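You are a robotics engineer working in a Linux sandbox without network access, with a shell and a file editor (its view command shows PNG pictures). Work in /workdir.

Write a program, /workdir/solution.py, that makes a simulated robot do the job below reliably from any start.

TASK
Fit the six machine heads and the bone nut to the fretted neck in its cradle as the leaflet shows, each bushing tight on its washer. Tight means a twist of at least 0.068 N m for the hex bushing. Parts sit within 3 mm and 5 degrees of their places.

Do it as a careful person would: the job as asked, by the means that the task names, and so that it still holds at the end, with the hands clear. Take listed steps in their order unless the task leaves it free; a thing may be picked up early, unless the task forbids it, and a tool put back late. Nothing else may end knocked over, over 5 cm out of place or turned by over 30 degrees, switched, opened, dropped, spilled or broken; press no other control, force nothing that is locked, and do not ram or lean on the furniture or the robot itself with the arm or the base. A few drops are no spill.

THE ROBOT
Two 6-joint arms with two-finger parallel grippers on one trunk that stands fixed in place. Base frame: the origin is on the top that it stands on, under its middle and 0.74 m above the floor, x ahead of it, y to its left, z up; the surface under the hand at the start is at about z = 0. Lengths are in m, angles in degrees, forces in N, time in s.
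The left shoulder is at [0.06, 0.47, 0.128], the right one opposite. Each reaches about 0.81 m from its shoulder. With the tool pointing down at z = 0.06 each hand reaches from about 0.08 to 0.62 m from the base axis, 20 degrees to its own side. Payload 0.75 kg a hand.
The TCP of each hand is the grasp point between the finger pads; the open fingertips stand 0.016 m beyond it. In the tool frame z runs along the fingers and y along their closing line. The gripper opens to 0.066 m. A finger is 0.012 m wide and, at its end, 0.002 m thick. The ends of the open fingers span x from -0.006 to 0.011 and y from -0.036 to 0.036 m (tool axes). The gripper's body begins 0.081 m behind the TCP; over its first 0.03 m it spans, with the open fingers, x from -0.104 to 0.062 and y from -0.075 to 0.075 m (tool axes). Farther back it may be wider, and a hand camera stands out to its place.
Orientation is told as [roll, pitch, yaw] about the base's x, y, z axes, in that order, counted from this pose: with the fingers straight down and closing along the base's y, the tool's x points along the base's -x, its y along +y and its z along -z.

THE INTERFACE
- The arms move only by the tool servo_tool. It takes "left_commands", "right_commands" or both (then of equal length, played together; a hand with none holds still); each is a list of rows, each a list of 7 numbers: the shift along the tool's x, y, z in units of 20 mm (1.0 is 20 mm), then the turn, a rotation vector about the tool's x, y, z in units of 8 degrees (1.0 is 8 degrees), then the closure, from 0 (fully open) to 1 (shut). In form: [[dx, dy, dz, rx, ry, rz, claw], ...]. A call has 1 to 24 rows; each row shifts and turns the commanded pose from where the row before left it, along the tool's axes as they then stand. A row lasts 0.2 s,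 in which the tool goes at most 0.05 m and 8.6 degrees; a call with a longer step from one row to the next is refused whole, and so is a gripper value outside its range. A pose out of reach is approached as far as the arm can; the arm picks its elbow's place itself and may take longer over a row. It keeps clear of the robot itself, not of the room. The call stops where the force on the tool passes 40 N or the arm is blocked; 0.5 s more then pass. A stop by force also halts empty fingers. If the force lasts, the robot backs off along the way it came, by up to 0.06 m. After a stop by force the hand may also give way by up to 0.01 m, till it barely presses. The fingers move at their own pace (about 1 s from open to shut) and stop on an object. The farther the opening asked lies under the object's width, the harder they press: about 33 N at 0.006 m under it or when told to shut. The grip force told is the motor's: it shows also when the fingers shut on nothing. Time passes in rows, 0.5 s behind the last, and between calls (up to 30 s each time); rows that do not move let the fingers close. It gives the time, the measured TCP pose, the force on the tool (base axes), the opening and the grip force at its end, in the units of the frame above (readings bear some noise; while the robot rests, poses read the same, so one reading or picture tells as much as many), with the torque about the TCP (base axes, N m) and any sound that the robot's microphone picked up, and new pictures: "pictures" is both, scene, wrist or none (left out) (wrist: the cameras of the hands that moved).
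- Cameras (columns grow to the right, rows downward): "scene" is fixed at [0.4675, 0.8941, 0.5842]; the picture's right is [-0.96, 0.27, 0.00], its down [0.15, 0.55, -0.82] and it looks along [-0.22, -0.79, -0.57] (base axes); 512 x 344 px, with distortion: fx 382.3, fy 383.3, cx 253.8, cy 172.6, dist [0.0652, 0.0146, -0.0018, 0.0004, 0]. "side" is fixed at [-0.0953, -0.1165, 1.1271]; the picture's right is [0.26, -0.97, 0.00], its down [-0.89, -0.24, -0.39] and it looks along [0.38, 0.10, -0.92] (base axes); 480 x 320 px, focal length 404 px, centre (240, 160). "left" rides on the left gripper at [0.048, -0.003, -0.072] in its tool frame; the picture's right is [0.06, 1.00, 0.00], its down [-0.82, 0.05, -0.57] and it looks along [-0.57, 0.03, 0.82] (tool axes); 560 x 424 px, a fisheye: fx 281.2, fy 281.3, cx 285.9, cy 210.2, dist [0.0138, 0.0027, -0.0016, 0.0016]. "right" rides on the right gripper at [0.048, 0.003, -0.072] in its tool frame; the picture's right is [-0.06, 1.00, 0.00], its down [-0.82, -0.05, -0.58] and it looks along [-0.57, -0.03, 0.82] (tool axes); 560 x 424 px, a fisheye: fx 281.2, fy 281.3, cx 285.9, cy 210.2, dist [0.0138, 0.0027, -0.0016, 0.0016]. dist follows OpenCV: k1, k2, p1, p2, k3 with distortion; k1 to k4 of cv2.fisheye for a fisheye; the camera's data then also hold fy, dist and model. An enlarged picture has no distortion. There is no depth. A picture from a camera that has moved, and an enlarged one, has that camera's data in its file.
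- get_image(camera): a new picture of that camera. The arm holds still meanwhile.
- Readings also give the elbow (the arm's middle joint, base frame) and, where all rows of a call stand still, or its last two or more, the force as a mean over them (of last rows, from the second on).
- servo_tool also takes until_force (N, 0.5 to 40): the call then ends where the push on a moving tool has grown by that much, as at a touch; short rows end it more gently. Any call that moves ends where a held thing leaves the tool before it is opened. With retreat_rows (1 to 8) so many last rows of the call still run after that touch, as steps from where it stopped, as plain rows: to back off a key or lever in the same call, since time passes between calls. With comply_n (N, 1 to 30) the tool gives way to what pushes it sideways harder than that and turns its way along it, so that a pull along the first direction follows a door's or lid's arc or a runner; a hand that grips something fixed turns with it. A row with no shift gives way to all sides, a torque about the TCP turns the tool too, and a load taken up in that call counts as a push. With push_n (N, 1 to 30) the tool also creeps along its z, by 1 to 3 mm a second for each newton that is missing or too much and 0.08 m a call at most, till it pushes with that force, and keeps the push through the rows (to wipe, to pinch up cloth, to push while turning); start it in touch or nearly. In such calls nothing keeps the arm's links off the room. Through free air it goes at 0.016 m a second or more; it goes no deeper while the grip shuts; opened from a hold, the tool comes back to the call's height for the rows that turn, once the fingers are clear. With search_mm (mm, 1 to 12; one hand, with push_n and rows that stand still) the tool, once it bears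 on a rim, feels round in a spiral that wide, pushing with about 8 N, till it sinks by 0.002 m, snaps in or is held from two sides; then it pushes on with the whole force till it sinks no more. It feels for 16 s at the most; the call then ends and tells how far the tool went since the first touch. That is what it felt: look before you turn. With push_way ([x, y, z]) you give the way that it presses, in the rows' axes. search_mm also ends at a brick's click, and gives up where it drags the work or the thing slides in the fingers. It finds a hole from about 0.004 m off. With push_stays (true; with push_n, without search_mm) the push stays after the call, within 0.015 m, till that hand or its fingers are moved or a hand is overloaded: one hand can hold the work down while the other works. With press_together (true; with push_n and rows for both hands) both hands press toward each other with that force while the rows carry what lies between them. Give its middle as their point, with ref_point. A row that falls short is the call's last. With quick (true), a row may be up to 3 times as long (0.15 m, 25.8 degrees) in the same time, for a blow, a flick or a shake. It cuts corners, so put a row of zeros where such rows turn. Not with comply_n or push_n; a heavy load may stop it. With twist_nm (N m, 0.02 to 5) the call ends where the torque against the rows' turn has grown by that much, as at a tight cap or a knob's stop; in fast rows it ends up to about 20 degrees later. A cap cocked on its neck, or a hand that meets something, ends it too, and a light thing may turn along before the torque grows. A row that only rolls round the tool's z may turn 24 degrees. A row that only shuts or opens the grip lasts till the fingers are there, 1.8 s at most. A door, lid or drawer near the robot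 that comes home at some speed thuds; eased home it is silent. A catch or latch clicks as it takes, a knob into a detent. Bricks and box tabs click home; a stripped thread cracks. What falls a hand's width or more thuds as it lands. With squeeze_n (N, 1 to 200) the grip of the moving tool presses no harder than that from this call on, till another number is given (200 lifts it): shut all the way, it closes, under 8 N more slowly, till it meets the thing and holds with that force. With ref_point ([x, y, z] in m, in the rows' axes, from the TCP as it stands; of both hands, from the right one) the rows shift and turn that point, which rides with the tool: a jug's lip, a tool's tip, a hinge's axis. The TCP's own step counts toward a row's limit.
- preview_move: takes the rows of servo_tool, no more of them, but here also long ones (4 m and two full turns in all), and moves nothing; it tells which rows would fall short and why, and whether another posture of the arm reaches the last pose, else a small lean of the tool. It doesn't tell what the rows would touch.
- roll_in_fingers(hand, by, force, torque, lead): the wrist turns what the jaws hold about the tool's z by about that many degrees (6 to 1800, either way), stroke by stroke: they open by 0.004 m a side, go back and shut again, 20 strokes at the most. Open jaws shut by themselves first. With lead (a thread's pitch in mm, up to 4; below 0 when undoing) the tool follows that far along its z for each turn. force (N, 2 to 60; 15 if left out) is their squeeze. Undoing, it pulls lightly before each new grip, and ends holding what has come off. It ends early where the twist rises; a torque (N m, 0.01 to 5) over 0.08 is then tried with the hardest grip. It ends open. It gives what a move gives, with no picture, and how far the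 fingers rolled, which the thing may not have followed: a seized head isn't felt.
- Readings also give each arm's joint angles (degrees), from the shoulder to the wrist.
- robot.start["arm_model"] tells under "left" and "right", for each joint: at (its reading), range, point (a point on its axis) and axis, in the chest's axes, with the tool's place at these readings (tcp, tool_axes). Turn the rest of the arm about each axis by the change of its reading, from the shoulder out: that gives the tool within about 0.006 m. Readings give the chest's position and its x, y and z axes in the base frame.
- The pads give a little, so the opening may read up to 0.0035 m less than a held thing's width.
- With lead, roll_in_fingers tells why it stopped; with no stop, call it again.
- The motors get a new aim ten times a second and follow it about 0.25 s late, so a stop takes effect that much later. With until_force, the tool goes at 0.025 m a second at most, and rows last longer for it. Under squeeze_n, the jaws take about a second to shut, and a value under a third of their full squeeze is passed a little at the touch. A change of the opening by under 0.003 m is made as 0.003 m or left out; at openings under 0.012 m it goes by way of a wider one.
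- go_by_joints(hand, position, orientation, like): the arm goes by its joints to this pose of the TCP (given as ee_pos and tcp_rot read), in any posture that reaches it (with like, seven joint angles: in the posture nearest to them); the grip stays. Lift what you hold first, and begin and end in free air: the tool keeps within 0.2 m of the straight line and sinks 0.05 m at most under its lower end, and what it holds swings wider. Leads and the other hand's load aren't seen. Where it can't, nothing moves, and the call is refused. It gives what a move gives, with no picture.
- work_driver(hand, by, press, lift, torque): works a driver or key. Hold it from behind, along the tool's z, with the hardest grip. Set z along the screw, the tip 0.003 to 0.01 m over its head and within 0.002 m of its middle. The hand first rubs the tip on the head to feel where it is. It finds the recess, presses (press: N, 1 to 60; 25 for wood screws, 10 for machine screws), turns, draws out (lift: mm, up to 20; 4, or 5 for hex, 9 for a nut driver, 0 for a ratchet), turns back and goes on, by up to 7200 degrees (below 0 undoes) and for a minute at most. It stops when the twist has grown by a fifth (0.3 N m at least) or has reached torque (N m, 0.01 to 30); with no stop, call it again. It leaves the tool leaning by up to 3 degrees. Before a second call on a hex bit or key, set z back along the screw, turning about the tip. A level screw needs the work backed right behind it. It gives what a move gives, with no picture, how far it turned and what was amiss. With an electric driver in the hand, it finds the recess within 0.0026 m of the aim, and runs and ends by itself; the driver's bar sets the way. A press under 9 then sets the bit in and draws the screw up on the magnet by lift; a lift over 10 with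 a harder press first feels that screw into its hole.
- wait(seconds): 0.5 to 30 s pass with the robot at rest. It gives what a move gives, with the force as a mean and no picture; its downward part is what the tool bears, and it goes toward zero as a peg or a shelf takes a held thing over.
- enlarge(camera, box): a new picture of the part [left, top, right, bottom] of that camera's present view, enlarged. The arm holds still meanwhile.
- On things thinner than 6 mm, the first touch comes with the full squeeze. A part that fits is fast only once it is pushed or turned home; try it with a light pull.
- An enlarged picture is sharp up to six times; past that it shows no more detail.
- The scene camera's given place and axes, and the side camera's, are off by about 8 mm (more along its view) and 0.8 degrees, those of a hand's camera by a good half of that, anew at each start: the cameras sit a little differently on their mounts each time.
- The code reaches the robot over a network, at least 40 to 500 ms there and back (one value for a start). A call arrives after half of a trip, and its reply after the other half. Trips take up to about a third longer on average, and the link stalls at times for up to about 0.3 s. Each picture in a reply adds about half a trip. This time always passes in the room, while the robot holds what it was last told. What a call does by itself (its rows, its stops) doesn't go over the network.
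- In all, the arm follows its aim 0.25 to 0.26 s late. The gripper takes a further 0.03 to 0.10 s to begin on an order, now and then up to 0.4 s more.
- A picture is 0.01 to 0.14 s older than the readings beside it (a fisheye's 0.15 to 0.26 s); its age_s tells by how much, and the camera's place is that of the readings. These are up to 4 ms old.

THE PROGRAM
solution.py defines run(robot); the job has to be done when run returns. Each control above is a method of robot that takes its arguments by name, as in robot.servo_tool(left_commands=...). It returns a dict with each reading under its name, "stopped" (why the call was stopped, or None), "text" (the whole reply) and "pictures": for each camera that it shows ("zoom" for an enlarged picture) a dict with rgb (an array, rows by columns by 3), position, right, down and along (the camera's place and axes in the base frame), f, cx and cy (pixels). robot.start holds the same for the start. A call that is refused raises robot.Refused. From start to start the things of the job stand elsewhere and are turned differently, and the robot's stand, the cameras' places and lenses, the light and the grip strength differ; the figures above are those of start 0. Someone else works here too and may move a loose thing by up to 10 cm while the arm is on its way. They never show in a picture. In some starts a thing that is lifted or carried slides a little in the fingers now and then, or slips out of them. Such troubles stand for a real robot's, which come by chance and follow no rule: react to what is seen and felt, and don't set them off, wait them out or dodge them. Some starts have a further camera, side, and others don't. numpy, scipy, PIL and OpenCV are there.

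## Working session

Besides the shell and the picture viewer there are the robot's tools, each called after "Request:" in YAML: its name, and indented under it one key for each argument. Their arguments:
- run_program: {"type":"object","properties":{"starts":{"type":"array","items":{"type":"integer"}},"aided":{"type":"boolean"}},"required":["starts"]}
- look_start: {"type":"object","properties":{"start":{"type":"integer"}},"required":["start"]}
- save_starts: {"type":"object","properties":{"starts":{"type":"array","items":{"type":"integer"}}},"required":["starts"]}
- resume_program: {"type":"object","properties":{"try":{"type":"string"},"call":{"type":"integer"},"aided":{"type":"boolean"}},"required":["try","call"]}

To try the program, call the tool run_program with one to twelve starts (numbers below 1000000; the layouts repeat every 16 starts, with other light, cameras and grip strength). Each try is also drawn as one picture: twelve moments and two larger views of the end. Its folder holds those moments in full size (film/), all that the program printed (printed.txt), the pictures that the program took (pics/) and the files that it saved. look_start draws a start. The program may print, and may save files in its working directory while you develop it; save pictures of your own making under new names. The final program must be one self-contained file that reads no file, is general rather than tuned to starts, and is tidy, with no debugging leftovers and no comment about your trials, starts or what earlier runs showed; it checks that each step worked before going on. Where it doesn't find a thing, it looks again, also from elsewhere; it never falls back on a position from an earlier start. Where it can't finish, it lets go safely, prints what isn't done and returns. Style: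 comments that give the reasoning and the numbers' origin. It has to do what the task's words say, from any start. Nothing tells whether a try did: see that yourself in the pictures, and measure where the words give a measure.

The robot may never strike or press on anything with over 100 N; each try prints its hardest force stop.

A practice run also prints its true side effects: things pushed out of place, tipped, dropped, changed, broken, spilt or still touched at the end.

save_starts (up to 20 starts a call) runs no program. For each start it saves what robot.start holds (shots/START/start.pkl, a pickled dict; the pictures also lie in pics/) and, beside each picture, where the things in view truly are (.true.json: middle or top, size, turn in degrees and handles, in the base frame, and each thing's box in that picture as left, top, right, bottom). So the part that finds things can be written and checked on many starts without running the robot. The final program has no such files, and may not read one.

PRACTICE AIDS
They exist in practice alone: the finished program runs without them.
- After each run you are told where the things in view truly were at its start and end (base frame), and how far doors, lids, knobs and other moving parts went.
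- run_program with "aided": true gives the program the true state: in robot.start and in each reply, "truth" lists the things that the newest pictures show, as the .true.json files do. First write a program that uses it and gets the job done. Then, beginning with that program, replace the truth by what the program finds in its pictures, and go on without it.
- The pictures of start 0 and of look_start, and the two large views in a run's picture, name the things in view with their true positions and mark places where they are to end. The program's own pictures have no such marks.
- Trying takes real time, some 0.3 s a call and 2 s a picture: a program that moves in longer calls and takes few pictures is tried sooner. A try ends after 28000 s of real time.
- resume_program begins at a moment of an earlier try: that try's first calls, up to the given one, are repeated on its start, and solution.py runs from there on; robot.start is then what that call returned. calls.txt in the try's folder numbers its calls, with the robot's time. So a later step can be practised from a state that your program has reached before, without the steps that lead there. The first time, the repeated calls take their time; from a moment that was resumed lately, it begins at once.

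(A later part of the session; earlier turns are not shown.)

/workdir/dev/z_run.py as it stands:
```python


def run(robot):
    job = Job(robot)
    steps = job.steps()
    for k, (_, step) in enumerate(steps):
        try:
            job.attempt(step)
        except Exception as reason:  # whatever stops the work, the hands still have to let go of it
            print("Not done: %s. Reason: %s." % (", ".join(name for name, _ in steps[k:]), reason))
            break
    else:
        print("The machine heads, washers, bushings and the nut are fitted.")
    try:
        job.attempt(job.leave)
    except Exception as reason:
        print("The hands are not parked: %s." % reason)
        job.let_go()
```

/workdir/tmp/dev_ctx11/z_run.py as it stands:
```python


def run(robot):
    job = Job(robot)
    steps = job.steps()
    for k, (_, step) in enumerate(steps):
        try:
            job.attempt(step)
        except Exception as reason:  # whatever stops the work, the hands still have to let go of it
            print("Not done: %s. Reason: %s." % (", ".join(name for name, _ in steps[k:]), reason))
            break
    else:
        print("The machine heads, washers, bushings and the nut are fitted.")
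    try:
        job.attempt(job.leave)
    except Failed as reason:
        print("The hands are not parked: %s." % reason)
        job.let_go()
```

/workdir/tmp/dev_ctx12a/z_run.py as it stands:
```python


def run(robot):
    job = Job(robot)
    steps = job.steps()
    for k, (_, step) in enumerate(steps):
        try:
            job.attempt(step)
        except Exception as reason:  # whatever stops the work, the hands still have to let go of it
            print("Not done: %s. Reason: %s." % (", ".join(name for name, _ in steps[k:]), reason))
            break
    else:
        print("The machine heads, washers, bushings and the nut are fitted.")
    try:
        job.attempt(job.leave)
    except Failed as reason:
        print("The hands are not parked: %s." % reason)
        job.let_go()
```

```bash
cd /workdir; cp -r dev tmp/dev_ctx12b; for s in 176 177 178 179 180 182 183 184 185 187 189 190; do echo "== $s  twists rounds: $(grep -c twists runs/040_start$s/log.txt) gauge min $(grep -h GAUGE runs/040_start$s/log.txt | sed 's/.*washer //' | sort -n | head -1) shut min $(grep 'shut at' runs/040_start$s/log.txt | awk '{print $5}' | sort -n | head -3 | tr '\n' ' ')"; grep -E "MISHAP|FAILED|LOST|SOUND|SEATED nut" runs/040_start$s/log.txt | cut -c1-200; done
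```

```text
== 176  twists rounds: 6 gauge min 0.79 -0.06 shut min 1.80 2.41 2.43 
[967 1441] MISHAP a move was stopped: stopped in row 1 (left hand): the held thing left the tool; the commanded pose is now the measured one
[1287 1951] SEATED nut [0.79 0.81 0.23] [ 2.42 -0.26  0.03]
== 177  twists rounds: 6 gauge min 0.82 -0.56 shut min 2.48 2.60 2.76 
[1197 2086] SEATED nut [-0.57  0.86 -0.39] [ 2.56 -0.23  0.15]
== 178  twists rounds: 7 gauge min 0.81 -1.14 shut min 2.11 2.17 2.36 
[759 1008] MISHAP a bushing has shifted in the fingers
[770 1027] MISHAP a bushing has been moved
[1262 1729] MISHAP a nut has been moved
[1300 1776] SEATED nut [-0.81  0.57 -0.08] [2.12 0.19 0.13]
== 179  twists rounds: 7 gauge min 0.81 -0.36 shut min 1.78 2.26 2.34 
[213 330] MISHAP a machine head is no longer where it was
[604 866] MISHAP a bushing has been moved
[1156 1722] MISHAP a bushing has shifted in the fingers
[1167 1745] MISHAP a bushing is no longer where it was
[1334 1979] SEATED nut [ 1.8  -0.7  -0.33] [-2.35  0.09  0.09]
== 180  twists rounds: 6 gauge min 0.84 0.46 shut min 1.72 1.89 2.45 
[1297 1902] SEATED nut [ 0.15  0.82 -0.16] [ 2.71 -0.26 -0.13]
== 182  twists rounds: 6 gauge min 0.83 -0.91 shut min 2.36 2.43 2.59 
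[614 845] MISHAP the bushing slipped from the fingers
[616 846] LOST bushing [251.59 210.75  13.11] #161
[631 870] MISHAP the bushing slipped from the fingers
[633 871] LOST bushing [299.97 238.02  76.13] #166
[662 904] MISHAP a bushing has shifted in the fingers
[1182 1699] MISHAP the bushing slipped from the fingers
[1184 1700] LOST bushing [277.05 184.29  40.14] #225
[1390 2005] SEATED nut [ 0.1   0.6  -0.31] [ 2.05 -0.39 -0.19]
== 183  twists rounds: 6 gauge min 0.80 0.20 shut min 2.43 2.44 2.65 
[266 380] MISHAP the neck slipped from the fingers
[267 380] LOST neck [438.96  41.18  89.48] #102
[271 389] MISHAP the neck has been moved
[1355 1907] SEATED nut [0.09 1.06 0.38] [ 2.48 -0.28  0.02]
== 184  twists rounds: 7 gauge min 0.77 0.45 shut min 2.43 2.52 2.53 
[841 1100] MISHAP the fingers do not get to the bushing
[849 1128] MISHAP the fingers do not get to the bushing
[1080 1464] MISHAP a bushing is no longer where it was
[1234 1670] SEATED nut [ 1.19 -0.04 -0.14] [ 2.36 -0.38 -0.19]
== 185  twists rounds: 8 gauge min 0.84 -0.89 shut min 2.22 2.47 2.48 
[595 946] MISHAP a move was stopped: stopped in row 1 (left hand): the held thing left the tool; the commanded pose is now the measured one
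[989 1563] MISHAP a bushing has been moved
[1114 1784] MISHAP a bushing has been moved
[1366 2183] SEATED nut [ 0.81  0.85 -0.64] [ 2.44 -0.29  0.02]
== 187  twists rounds: 7 gauge min 0.83 0.39 shut min 2.33 2.51 2.53 
[579 712] MISHAP the bushing slipped from the fingers
[581 713] LOST bushing [275.78   7.77  84.23] #169
[880 1149] MISHAP a bushing is no longer where it was
[925 1222] MISHAP the fingers missed the bushing
[928 1242] MISHAP a bushing is no longer where it was
[1344 1838] MISHAP a bushing is not in sight
[1376 1895] MISHAP a bushing is not in sight
[1409 1960] MISHAP a bushing is not in sight
[1442 2024] MISHAP a bushing is not in sight
[1476 2083] MISHAP a bushing is not in sight
[1509 2147] MISHAP a bushing is not in sight
[1712 2459] SEATED nut [-1.93  1.09  0.33] [2.16 0.02 0.18]
== 189  twists rounds: 7 gauge min 0.81 -0.57 shut min 2.54 2.55 2.55 
[1299 2182] SEATED nut [ 0.31 -0.81 -0.6 ] [-2.31  0.02  0.2 ]
== 190  twists rounds: 27 gauge min 0.82 -0.11 shut min 2.41 2.55 2.55 
[1004 1427] MISHAP a bushing does not come tight
[1332 1915] MISHAP a bushing does not come tight
[1426 2037] MISHAP a bushing does not come tight
[1526 2163] MISHAP a bushing does not come tight
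[1704 2419] SEATED nut [ 0.2   0.83 -0.38] [ 2.51 -0.44 -0.16]
```

View /workdir/runs/040_start179/film.png

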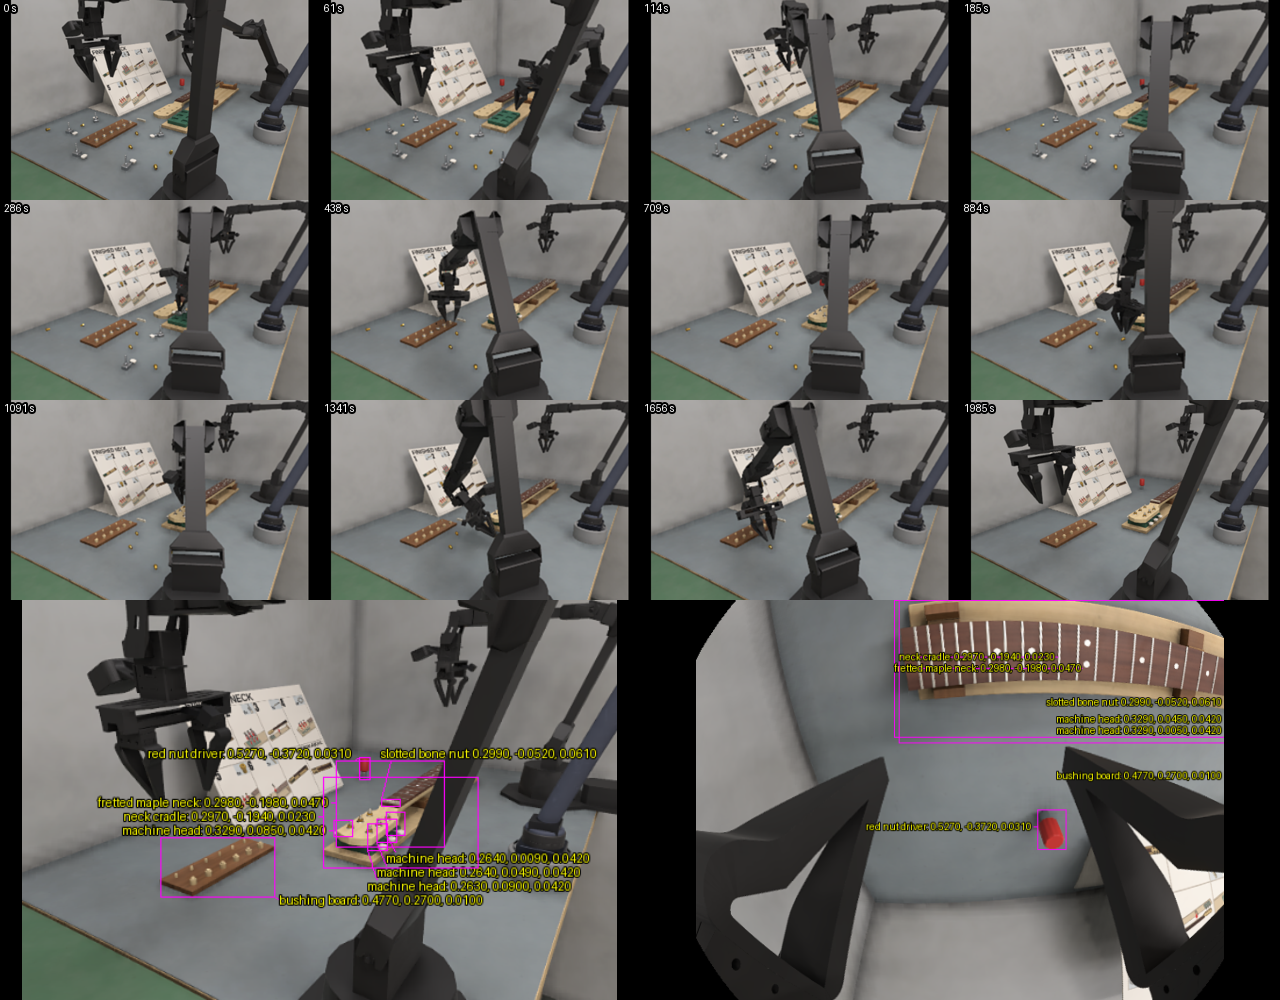

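```bash
cd /workdir && wc -l dev/*.py && cat final.py
```

```text
    81 dev/a_base.py
   343 dev/b_vision.py
   238 dev/c_arm.py
   147 dev/d_parts.py
    69 dev/dbg.py
    49 dev/e_calib.py
     2 dev/ed.py
   225 dev/f_find.py
   143 dev/g_bench.py
   102 dev/h_plan.py
   297 dev/i_hands.py
   402 dev/j_job.py
    33 dev/kin.py
    10 dev/mont.py
     6 dev/show.py
     7 dev/sumry.py
   102 dev/y_note.py
    18 dev/z_run.py
  2274 total
"""Builds the tidy solution.py from dev/ without the logging."""
import glob,re
src=''.join(open(f).read() for f in sorted(glob.glob('dev/[a-j]_*.py'))+['dev/z_run.py'])
out=[l for l in src.split('\n') if not re.match(r'\s*(if twists: )?note\(|\s*trail(\.append| = )',l)]
src='\n'.join(out).replace('lead, height, trail = 0.0, (apply(arm.tool, point) - goal)[2], []','lead, height = 0.0, (apply(arm.tool, point) - goal)[2]')
head=open('dev/header.txt').read()
src=head+src
compile(src,'solution.py','exec')
assert not re.search(r'(?<![.\w])(?<!def )note\(',src)
open('tmp/final.py','w').write(src)
print(len(src.split('\n')),'lines')
```

```bash
cd /workdir && cat dev/j_job.py
```

```text
# ---------------------------------------------------------------- the job

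POCKET_DEPTH = 5.0
NECK_SEAT = pose(Z * (11 - POCKET_DEPTH))  # the headstock lies on the 11 mm housings
POST_TOP = 29.0  # over the neck's back, as are the following heights
WASHER_TOP = HEADSTOCK_TOP + 1.5
POST_RINGS = [circle(radius, height) for radius, height in ((3, 16), (3, 21.9), (2.25, 24), (3, 26), (3, 27.6), (2, POST_TOP))]
POST_TOPS = sum((Shape().stack(POST_RINGS, drawn=[5]).moved(pose(post)) for post in POSTS), Shape())
KNOB = Shape().stack(POST_RINGS[2:], drawn=[2, 3])  # the end of a post, which shows above a bushing
HEADSTOCK_MIDDLE = (0, -10, HEADSTOCK_TOP)
STANDING, HANGING = (3, 3, 3, 0.7, 0.7, 0.7), (3, 3, 5, 0.7, 0.7, 0.7)  # how far the guess of a large thing's pose may be off
SCREWING = np.array([2.0, 0, TIP])  # near the wrist's axis, yet so far onto the pads that they span a flat of the hex


def is_tight(twists):
    """The torque reads with a spread of 0.03 N m, so the mean of three readings has to reach twice the 0.068 N m asked."""
    return len(twists) >= 3 and np.mean(twists[-3:]) > 0.14


class Job(Hands):
    def survey(self):
        self.bench = Bench()
        self.calibrate()
        self.bench.find_wall(*self.find_large(["neck", "strip", "leaflet"], 5))
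        self.bench.parts += [Part(WASHER, self.bench.frames["strip"] @ pose(peg)) for peg in PEGS]
        self.find_parts([HEAD, BUSHING, NUT])

    def loose(self, kind):
        """A part of this kind that is still to be fitted."""
        if self.held:
            return self.held
        if self.bench.lacks(kind) and not (self.sought and self.bench.loose(kind)):
            if kind is WASHER:
                self.find_washers()
            if self.bench.lacks(kind):
                self.find_parts([kind], self.last_seen)
            self.sought = True
        if not self.bench.loose(kind):
            raise Mishap("a %s is not in sight" % kind.name)
        return self.bench.loose(kind)[0]

    def see_large(self, arm, name, spot=(0, 0, 0), radius=70, slack=STANDING, shape=None, without=(), others=()):
        frame = self.bench.frames[name]
        found = self.see(arm, shape or Bench.SHAPES[name], frame, slack, apply(frame, spot), radius, [name, *without], others=others)
        if found.share < 0.65:
            raise Mishap("the %s is not where it was" % name)
        return found.frame

    def see_nest(self, arm, spot=None):
        return self.see_large(arm, "nest")

    def see_strip(self, arm, spot):
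        return self.see_large(arm, "strip", spot, 60, shape=Bench.SHAPES["strip"] + PEG_TOPS)

    def see_neck(self, arm, spot, shape=Bench.SHAPES["neck"] + POST_TOPS, slack=STANDING):
        """The pose of the neck on the heads, whose posts stand within 0.3 mm of the middle of its holes."""
        return self.see_large(arm, "neck", spot, 60, slack, shape, [part for part in self.bench.parts if part.kind is HEAD])

    def put(self, part, work, seats, foot, depth, wide, enough, across=(0, 0, 0)):
        """Lowers a part into the seat on the work that suits the arms best, and gives the arm and that seat.

        The part's foot meets a rim depth mm before it is home; it has to come within wide mm of its line, and enough mm
        past the rim. The hand lands up to 1 mm off by chance, so a part that stays on the rim is lifted and tried again.
        A slot is too narrow for that: a pressing hand drifts outward, so it lands short and is drawn across the slot.
        """
        frame, see_work = self.bench.frames[work], {"nest": self.see_nest, "neck": self.see_neck, "strip": self.see_strip}[work]
        goal = self.bring(part, [frame @ seat for seat in seats])
        arm, seat, outward = self.holder, inverse(frame) @ goal, frame[:3, :3] @ across
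        outward *= np.sign(outward @ (goal[:3, 3] - arm.shoulder))
        for _ in range(5):
            self.travel(arm, arm.over(goal @ self.hold, apply(inverse(self.hold), foot), depth + 16))
            goal = see_work(arm, seat[:3, 3]) @ seat
            if not self.see_held(arm) and part.kind is not WASHER:  # a washer's thin edges are easily lost among the posts
                raise Mishap("the %s does not show in the fingers" % part.kind.name)
            if not np.isfinite(self.fitness([shifted(goal, Z * 1.5)])[0]):
                raise Mishap("a %s has shifted in the fingers" % part.kind.name)
            tool, point = shifted(goal, -0.9 * outward) @ self.hold, apply(inverse(self.hold), foot)
            if gap(arm.tool, tool)[1] > 12:
                continue  # the arm's errors change with its posture, so after a large turn it has to look again
            self.descend(arm, arm.over(tool, point, depth), point, wide, 1.3, 2.7)
            sunk = self.sink(arm, point, apply(tool, point), depth)
            if sunk <= enough and outward.any():
                self.check(arm, arm.push(6, 4 * outward))
                sunk = depth - (apply(arm.tool, point) - apply(tool, point))[2]
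                note("drawn", sunk, apply(arm.tool, point) - apply(goal, foot), arm.force)
            if sunk > enough:
                self.see_held(arm)  # the hand also sinks where the rim tips the part over in the fingers
                off, miss = inverse(goal) @ part.frame, apply(part.frame, foot) - apply(goal, foot)
                note("sunk", sunk, miss, np.degrees(np.arccos(off[2, 2])))
                if off[2, 2] > np.cos(np.radians(10)) and np.linalg.norm(miss[:2]) < 2.5 and miss[2] < depth - enough + 1:
                    self.release(arm)
                    return arm, seat
            self.rise(arm, 22 + max(sunk, 0))
        raise Mishap("a %s does not go into its place" % part.kind.name)

    def press(self, spot, force, drag=(0, 0, 0)):
        """Presses on a spot of the neck with shut fingers."""
        planner = self.planner()
        tools = [self.bench.frames["neck"] @ pose(spot, tool_axes(yaw, lean)) @ pose(-FINGERTIPS)
                 for yaw in (0, 90, 180, 270) for lean in (0, 15, 30)]
        arm, tool = min(itertools.product(self.arms, tools), key=lambda way: planner.cost(way[0], shifted(way[1], Z * 5), 0) + way[1][2, 2])
        self.travel(arm, arm.over(tool, FINGERTIPS, HOVER), 30)
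        tool = self.see_neck(arm, spot, Bench.SHAPES["neck"], HANGING) @ inverse(self.bench.frames["neck"]) @ tool
        arm.set_opening(0)
        self.descend(arm, shifted(tool, Z * 3), FINGERTIPS, 0.7, 1.2)
        self.check(arm, arm.push(force, drag))
        note("pressed", apply(arm.tool, FINGERTIPS) - apply(tool, FINGERTIPS), arm.force)
        self.rise(arm)

    def fit_head(self, post):
        part, seat = self.loose(HEAD), pose(post - Z * POCKET_DEPTH, turn(Z, 0 if post[0] > 0 else 180))
        arm, _ = self.put(part, "nest", [seat], (0, 0, 0), POCKET_DEPTH, 0.4, 2.5)
        goal = self.see_nest(arm) @ seat
        seen = self.see_part(arm, part, (2, 2, 2, 5, 5, 5), 4)
        off = inverse(goal) @ part.frame
        note("SEATED head", off[:3, 3], np.degrees(turn_vector(off[:3, :3])))
        # From above, a head's height reads up to 3 mm too great; on the rim it would be 5 mm more.
        if not seen or np.linalg.norm(off[:2, 3]) > 2.5 or off[2, 3] > 4.2 or gap(off, pose())[1] > 7:
            raise Mishap("a machine head does not sit in its pocket")
        part.frame, part.fitted = self.bench.frames["nest"] @ seat, True

    def take_neck(self):
        """The right hand takes the neck by its middle, while the left camera looks at the headstock and the nest."""
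        frames, watcher, arm = self.bench.frames, self.left, self.right
        planner, goal, before = self.planner("neck"), frames["nest"] @ NECK_SEAT, frames["neck"]
        grip = NECK.grips[np.argmin(np.minimum(planner.costs(NECK, before), 50)[1] + planner.costs(NECK, goal)[1])]
        self.travel(watcher, watcher.viewpoint(apply(goal, [0, 0, 30]), 230, -75, 15, 15), OPEN)
        self.travel(arm, shifted(before @ grip.hold, Z * 40), grip.gape + 4, alone=False)
        try:
            frames["neck"] = self.see_large(watcher, "neck", HEADSTOCK_MIDDLE, 95, others=[goal, shifted(before, -Z * before[2, 3])])
        except Mishap:
            self.find_large(["neck"], 3, before[:3, 3])
            raise
        if gap(before, frames["neck"])[0] > 10 or gap(before, frames["neck"])[1] > 3:
            raise Mishap("the neck has been moved")
        if np.linalg.norm((before - goal)[:2, 3]) > 70:  # else it covers the nest
            frames["nest"] = self.see_nest(watcher)
        self.close_on(arm, Part(NECK, self.see_large(arm, "neck", grip.spot, 50, (3, 3, 3, 0.5, 0.5, 1))), grip)

    def watch_neck(self):
        """Sets the hold on the neck from the left camera, and tells how far its holes are off the posts, its angle and its height."""
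        frames = self.bench.frames
        frames["neck"] = self.held.frame
        frames["neck"] = self.held.frame = self.see_large(self.left, "neck", HEADSTOCK_MIDDLE, 95, (6, 6, 10, 2, 2, 2), others=self.swung(Y, (3, 6, 10)))
        self.hold = inverse(frames["neck"]) @ self.right.tool
        off = inverse(frames["nest"] @ NECK_SEAT) @ frames["neck"]
        note("neck off", off[:3, 3], np.degrees(turn_vector(off[:3, :3])), self.right.force)
        return np.linalg.norm((apply(off, POSTS) - POSTS)[:, :2], axis=1).max(), gap(off, pose())[1], off[2, 3]

    def lower_neck(self):
        """The posts are 2 mm thinner than the holes all round, and their tips 1 mm more."""
        arm, start, goal = self.right, self.held.frame, self.bench.frames["nest"] @ NECK_SEAT

        def move(frame, height, wide=np.inf):
            self.check(arm, arm.follow([shifted(frame, Z * height) @ self.hold], step=12))
            seen = self.watch_neck()
            if seen[0] > wide:
                self.check(arm, arm.settle(inverse(self.hold)[:3, 3], apply(goal, Z * height), 0.6, 3, tries=3))
                seen = self.watch_neck()
            return seen

        for frame, height in ((start, 25), (start, (goal - start)[2, 3] + 50), (goal, 50), (goal, 42)):
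            move(frame, height)
        for tries in range(8):
            miss, angle, _ = move(goal, 35 + 3 * (tries % 2), 1.3)
            if miss < 1.3 + 0.1 * tries and angle < 1 + 0.1 * tries:
                break
        else:
            raise Mishap("the neck's holes do not come over the posts")
        for height in (28, 20, 13, 7, 1, -2, -5):
            if move(goal, height, 1.1 if height > 5 else np.inf)[2] < 1.5:
                break
        self.release(arm)

    def seat_neck(self):
        """The holes are only 0.3 mm wider than the heads' collars, so the neck may hang on them till it is pressed and drawn home."""
        frames, drag = self.bench.frames, np.zeros(3)
        for force in (10, 12, 14, 16):
            self.press((0, 20, HEADSTOCK_TOP), force, drag)
            lying, frames["neck"] = frames["neck"], frames["nest"] @ NECK_SEAT
            arm = self.look_across(apply(frames["neck"], Z * HEADSTOCK_TOP), (-60, -90, -30))
            neck = self.see_large(arm, "neck", Z * HEADSTOCK_TOP, 65, HANGING, others=[lying])
            off = inverse(self.see_neck(arm, Z * HEADSTOCK_TOP, POST_TOPS, HANGING)) @ neck
            note("SEATED neck", off[:3, 3], np.degrees(turn_vector(off[:3, :3])), "from nest", (inverse(frames["neck"]) @ neck)[:3, 3])
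            if off[2, 3] < 1.7:
                return
            drag, frames["neck"] = -frames["neck"][:3, :2] @ unit(off[:2, 3]) * 4, neck
        raise Mishap("the neck does not lie on the heads")

    def fit_neck(self):
        if not self.held:
            self.take_neck()
        self.lower_neck()
        self.seat_neck()

    def see_on_post(self, arm, part, post, heights, play):
        """Sets the pose of a part that sits on a post at about one of the heights over the neck's back, and gives the picture."""
        for yaws in ((), (-60, -30), (-120, -90)):
            if yaws:
                arm = self.look_across(apply(self.bench.frames["neck"], post + Z * HEADSTOCK_TOP), yaws)
            neck = self.see_neck(arm, post + Z * HEADSTOCK_TOP)
            view = arm.look(apply(neck, post + Z * (np.mean(heights) + 1)), 14)
            screens = arm.screens() + POST_TOPS.moved(neck).solids + [neck_solids()[0].moved(neck)] * (part.kind is BUSHING)
            found = max((fit([view], part.kind.shape, neck @ pose(post + Z * height, turn(Z, yaw)), (play, play, 1, 2, 2, 15), [screens])
                         for height in heights for yaw in ((0, 20, 40) if part.kind is BUSHING else (0,))), key=lambda one: one.share)
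            off = inverse(neck) @ found.frame
            note("ON POST", part.kind.name, found.share, off[:3, 3] - post, np.degrees(turn_vector(off[:3, :3])), view=view, items=[(part.kind.shape, found.frame)], screens=screens)
            if found.share > 0.66:
                part.frame = found.frame
                return view, neck
        self.lose(part)
        raise Mishap("a %s does not show on its post" % part.kind.name)

    def gauge_bushing(self, arm, part, post):
        """Sets the pose of a bushing on its post, and gives the height of its hex over the washer.

        Its size in the picture tells that only to 2 mm; where the line of sight to it meets the post tells it to 0.3 mm.
        The washer's four rings tell how far off the headstock is better than the part of its outline that shows.
        """
        view, neck = self.see_on_post(arm, part, post, np.arange(WASHER_TOP, 29, 2), 0.3)
        seat = neck @ pose(post + Z * HEADSTOCK_TOP)
        washer = fit([view], WASHER.shape, seat, (2, 2, 3, 0.5, 0.5, 1), [arm.screens() + part.solids()], hunt=2, reach=1)
        if washer.share < 0.55:
            raise Mishap("no washer shows under a bushing")
        neck = shifted(neck, Z * (washer.frame - seat)[2, 3])
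        knob = fit([view], KNOB, neck @ pose(post), (2, 2, 0.3, 0.3, 0.3, 0.3), hunt=2, reach=1).frame
        eye, top = apply(inverse(knob), [view.frame[:3, 3], apply(part.frame, Z * 4.5)])
        sight = top - eye
        place = eye - sight * (eye[:2] @ sight[:2]) / (sight[:2] @ sight[:2]) - Z * 4.5
        part.frame = pose(apply(knob, place), part.frame[:3, :3])
        note("GAUGE", place, "washer", washer.share, (washer.frame - seat)[2, 3])
        return place[2] - WASHER_TOP

    def put_over_post(self, part, post, height, foot, step):
        """Threads a part onto a post, down to a height at which the fingers still clear the headstock, and lets it slide on."""
        seats = [pose(post + Z * height, turn(Z, yaw)) for yaw in range(0, 360, step)]
        return self.put(part, "neck", seats, np.array([0, 0, foot]), POST_TOP - height - foot, 0.4, 4.0)[0]

    def put_on_peg(self, part):
        """Puts an overturned washer on a bare peg, unless it is on one."""
        strip = self.bench.frames["strip"]
        pegs = sorted(PEGS, key=lambda peg: np.linalg.norm(apply(strip, peg) - self.left.shoulder))
        taken = [[other for other in self.bench.parts if np.linalg.norm((other.frame[:3, 3] - apply(strip, peg))[:2]) < 12] for peg in pegs]
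        if self.held or [part] not in taken or part.frame[2, 3] < 14:
            bare = [peg for peg, parts in zip(pegs, taken) if parts in ([], [part])]
            seats = [pose(peg, turn(Z, yaw)) @ UPSIDE_DOWN for peg in bare[:2] for yaw in range(0, 360, 45)]
            part.frame = strip @ self.put(part, "strip", seats, (0, 0, 1.5), PEG_TOP, 0.6, 1.0)[1]

    def turn_over(self, part):
        """Takes an overturned washer aslant, for which only a peg leaves room.

        The hand then leans the other way, till the washer is 19 degrees past the upright, and lets it tip onto the table.
        """
        arm = self.left
        if not (self.held and self.grip in ASLANT):
            self.put_on_peg(part)
            planner = self.planner(part)
            costs = [planner.cost(arm, part.frame @ grip.hold, grip.gape) + grip.cost for grip in ASLANT]
            if not np.isfinite(min(costs)):
                raise Mishap("there is no room to turn a washer over")
            self.take(arm, part, ASLANT[np.argmin(costs)])
        planner, lean = self.planner(), 109 - np.degrees(np.arccos(self.grip.hold[2, 2]))
        points = np.vstack([hand_points(self.grip.gape), apply(inverse(self.hold), WASHER.hull)])
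        tools = [pose(place, tool_axes(yaw, lean)) @ pose(-FINGERTIPS) for place in planner.free_places()[:2] for yaw in range(0, 360, 15)]
        tools = [shifted(tool, Z * (1 - apply(tool, points)[:, 2].min())) for tool in tools]
        costs = [planner.cost(arm, tool, self.grip.gape, lean=70) for tool in tools]
        if not np.isfinite(min(costs)):
            raise Mishap("there is no room to turn a washer over")
        self.travel(arm, arm.over(tools[np.argmin(costs)], FINGERTIPS, HOVER))
        self.descend(arm, tools[np.argmin(costs)], FINGERTIPS, 2, 0.8)
        note("TURNED", np.degrees(np.arccos(part.frame[2, 2])), apply(part.frame, WASHER.hull)[:, 2].min(), part.frame[:3, 3])
        self.release(arm)
        self.lose(part)

    def upright_washer(self):
        """A loose washer with its chamfers up; one that has fallen may lie upside down."""
        for _ in range(5):
            part = self.loose(WASHER)
            if (self.origin if self.held else part.frame)[2, 2] > 0:
                return part
            self.turn_over(part)
        raise Mishap("a washer keeps falling upside down")

    def fit_washer(self, post):
        part = self.upright_washer()
        self.see_on_post(self.put_over_post(part, post, HEADSTOCK_TOP + 4.5, 0, 30), part, post, [HEADSTOCK_TOP], 1.0)
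        part.fitted = True

    def grip_hex(self, arm, seat, height):
        """Shuts the fingers on the 4.5 mm hex of a bushing that stands some height over its seat, and tells whether they hold it.

        Shut below the washer's top, they would wedge that into the wood; their height is known to about 1 mm.
        """
        tips = seat + Z * max(3.0, height)
        if apply(arm.tool, SCREWING)[2] > tips[2] + 8:
            self.descend(arm, shifted(arm.tool, tips - apply(arm.tool, SCREWING)), SCREWING, 0.8, 0.6)
        for _ in range(5):
            self.check(arm, arm.settle(SCREWING, tips, 0.8, 0.6, tries=5) or arm.ease_off())
            note("poised", apply(arm.tool, SCREWING) - tips)
            if seat[2] + 2.2 < apply(arm.tool, SCREWING)[2] < seat[2] + max(0, height) + 3.8:
                arm.set_opening(0)
                note("shut at", apply(arm.tool, SCREWING)[2] - seat[2], height, arm.opening)
                return arm.opening > 8
        return False

    def run_down(self, arm, part, height):
        """Screws a bushing on in strokes of the wrist, and tells whether it came tight."""
        seat, flats = part.frame[:3, 3] - Z * height, heading(part.frame[:3, 0])
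        twists = []
        for _ in range(int(height * 360 / 300) + 3):  # the pitch is 1 mm, and a stroke 300 degrees
            back = wrap(heading(arm.tool[:3, 0]) - flats, 60)
            self.check(arm, arm.roll(back - 60 * np.floor((arm.joints[5] + back - LOWEST[5]) / 60)))
            if not self.grip_hex(arm, seat, height):
                break
            self.check(arm, arm.ease_down())
            before, twists = arm.joints[5], []
            stop = arm.roll(HIGHEST[5] - before, twist_nm=0.06)
            note("stroke", arm.joints[5] - before, arm.opening, arm.twist(), arm.force, apply(arm.tool, SCREWING) - seat)
            while stop and "torque" in stop and len(twists) < 14 and arm.joints[5] < HIGHEST[5] and not is_tight(twists):
                self.check(arm, arm.roll(3))
                twists.append(arm.twist())
            if twists: note("  twists", np.array(twists), arm.opening)
            if not 8 < arm.opening < 10.2:  # the fingers have slid off the hex, or ridden up its corners
                twists = []
                break
            if is_tight(twists):
                break
            height, flats = height - (arm.joints[5] - before) / 360, heading(arm.tool[:3, 0])
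            arm.set_opening(22)
        arm.set_opening(22)
        self.rise(arm, 14)
        return is_tight(twists)

    def fit_bushing(self, post):
        part, arm, tight, neck = self.loose(BUSHING), self.left, False, self.bench.frames["neck"]
        if self.held or np.linalg.norm((part.frame[:3, 3] - apply(neck, post))[:2]) > 5:
            self.put_over_post(part, post, 27, -8.45, 15)
        axes = neck[:3, :3] @ tool_axes(heading(apply(neck, post) - arm.shoulder))
        hover = pose(apply(neck, post + Z * (POST_TOP + TIP + 9)), axes)
        for _ in range(5):
            self.travel(arm, hover, 22, [part])
            height = self.gauge_bushing(arm, part, post)
            if tight and height < 0.7:
                part.fitted = True
                return
            if gap(arm.tool, hover)[0] > 20:
                self.travel(arm, hover, 22, [part])
            tight = self.run_down(arm, part, height)
        raise Mishap("a bushing does not come tight")

    def fit_nut(self):
        part = self.loose(NUT)
        _, seat = self.put(part, "neck", [pose(SLOT, turn(Z, yaw)) for yaw in (0, 180)], (0, 0, 0), FRETBOARD_TOP - SLOT[2], 0.5, 1.5, Y)
        self.press(SLOT + Z * 10, 10)
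        arm = self.look_across(apply(self.bench.frames["neck"], SLOT), (-90, -70, -50))
        part.frame = goal = self.see_neck(arm, SLOT) @ seat
        seen = self.see_part(arm, part, (2, 0.3, 2, 2, 3, 1), 4, [shifted(goal, Z * 4)])  # the slot leaves it 0.3 mm of play
        off = inverse(goal) @ part.frame
        note("SEATED nut", off[:3, 3], np.degrees(turn_vector(off[:3, :3])))
        if not seen or gap(off, pose())[0] > 2.5 or gap(off, pose())[1] > 4.5:
            raise Mishap("the nut does not sit in its slot")
        part.fitted = True

    def steps(self):
        """The leaflet's steps in its order, each with a name."""
        def six(name, step):
            return [("%s %d" % (name, k + 1), functools.partial(step, post)) for k, post in enumerate(POSTS)]
        return [("finding the parts", self.survey), *six("machine head", self.fit_head), ("neck", self.fit_neck),
                *six("washer", self.fit_washer), *six("bushing", self.fit_bushing), ("nut", self.fit_nut)]

    def attempt(self, step):
        """Does a step, trying again after a mishap; a part that has failed twice in the same grip is taken anew."""
        in_hand = 0
        for _ in range(12):
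            try:
                if in_hand > 1 and self.held.kind is not NECK:
                    self.put_aside()
                    in_hand = 0
                return step()
            except Mishap as mishap:
                note("MISHAP", mishap)
                reason = mishap
                self.recover()
                in_hand = in_hand + 1 if self.held else 0
        raise Failed(reason)

    def leave(self):
        """Puts down what is held, and takes the hands clear of the work."""
        if self.held:
            self.put_aside()
        for arm in self.arms:
            self.travel(arm, PARKED[arm.side], OPEN, alone=False)

    def let_go(self):
        """Where a held part cannot be taken to a bare place, it is lowered till it meets what lies under it."""
        if self.held:
            arm, height = self.holder, apply(self.held.frame, self.held.kind.hull)[:, 2].min()
            arm.follow([shifted(arm.tool, -Z * height)], step=10, until_force=10)
            arm.set_opening(self.grip.gape)
            arm.follow([shifted(arm.tool, Z * HOVER)])
```

```bash
cd /workdir && grep -nE "MISHAP|LOST" runs/040_start187/log.txt | head -30; echo; grep -E "twists|MISHAP" runs/040_start190/log.txt | cut -c1-200 | head -60
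```

```text
348:[579 712] MISHAP the bushing slipped from the fingers
349:[581 713] LOST bushing [275.78   7.77  84.23] #169
475:[880 1149] MISHAP a bushing is no longer where it was
499:[925 1222] MISHAP the fingers missed the bushing
502:[928 1242] MISHAP a bushing is no longer where it was
690:[1344 1838] MISHAP a bushing is not in sight
708:[1376 1895] MISHAP a bushing is not in sight
725:[1409 1960] MISHAP a bushing is not in sight
742:[1442 2024] MISHAP a bushing is not in sight
762:[1476 2083] MISHAP a bushing is not in sight
779:[1509 2147] MISHAP a bushing is not in sight

[668 943]   twists [0.08 0.12 0.11 0.13 0.15 0.15] 9.00
[686 964]   twists [0.09 0.17 0.16] 9.00
[819 1169]   twists [-0.01  0.07  0.13  0.16  0.11  0.17] 9.00
[923 1328]   twists [0.13 0.15 0.15] 9.00
[944 1351]   twists [-0.04  0.09  0.13  0.23] 9.20
[962 1373]   twists [0.06 0.1  0.22 0.17] 9.20
[1002 1425]   twists [0.07 0.2  0.19] 9.00
[1004 1427] MISHAP a bushing does not come tight
[1026 1454]   twists [0.19 0.17 0.2 ] 9.60
[1149 1658]   twists [0.13 0.13 0.18] 9.00
[1255 1818]   twists [0.12 0.12 0.17 0.17] 9.00
[1274 1841]   twists [0.   0.13 0.15 0.19] 9.20
[1294 1865]   twists [0.09 0.15 0.13 0.2 ] 9.60
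[1312 1888]   twists [0.05 0.08 0.19 0.3 ] 9.20
[1330 1912]   twists [0.15 0.18 0.23] 9.20
[1332 1915] MISHAP a bushing does not come tight
[1347 1935]   twists [0.18 0.17 0.12] 9.60
[1364 1958]   twists [0.21 0.18 0.19] 9.40
[1382 1981]   twists [0.2  0.18 0.18] 9.60
[1403 2008]   twists [0.2  0.1  0.16] 9.80
[1424 2034]   twists [0.18 0.26 0.2 ] 9.60
[1426 2037] MISHAP a bushing does not come tight
[1444 2060]   twists [0.18 0.18 0.17] 9.60
[1468 2089]   twists [0.17 0.2  0.09] 9.60
[1487 2113]   twists [0.28 0.23 0.15] 9.60
[1507 2138]   twists [0.25 0.29 0.25] 9.60
[1524 2160]   twists [0.23 0.21 0.24] 9.60
[1526 2163] MISHAP a bushing does not come tight
[1545 2186]   twists [0.23 0.18 0.19] 9.60
[1562 2209]   twists [0.22 0.24 0.17] 9.60
[1659 2363]   twists [0.14 0.17 0.14] 9.00
```

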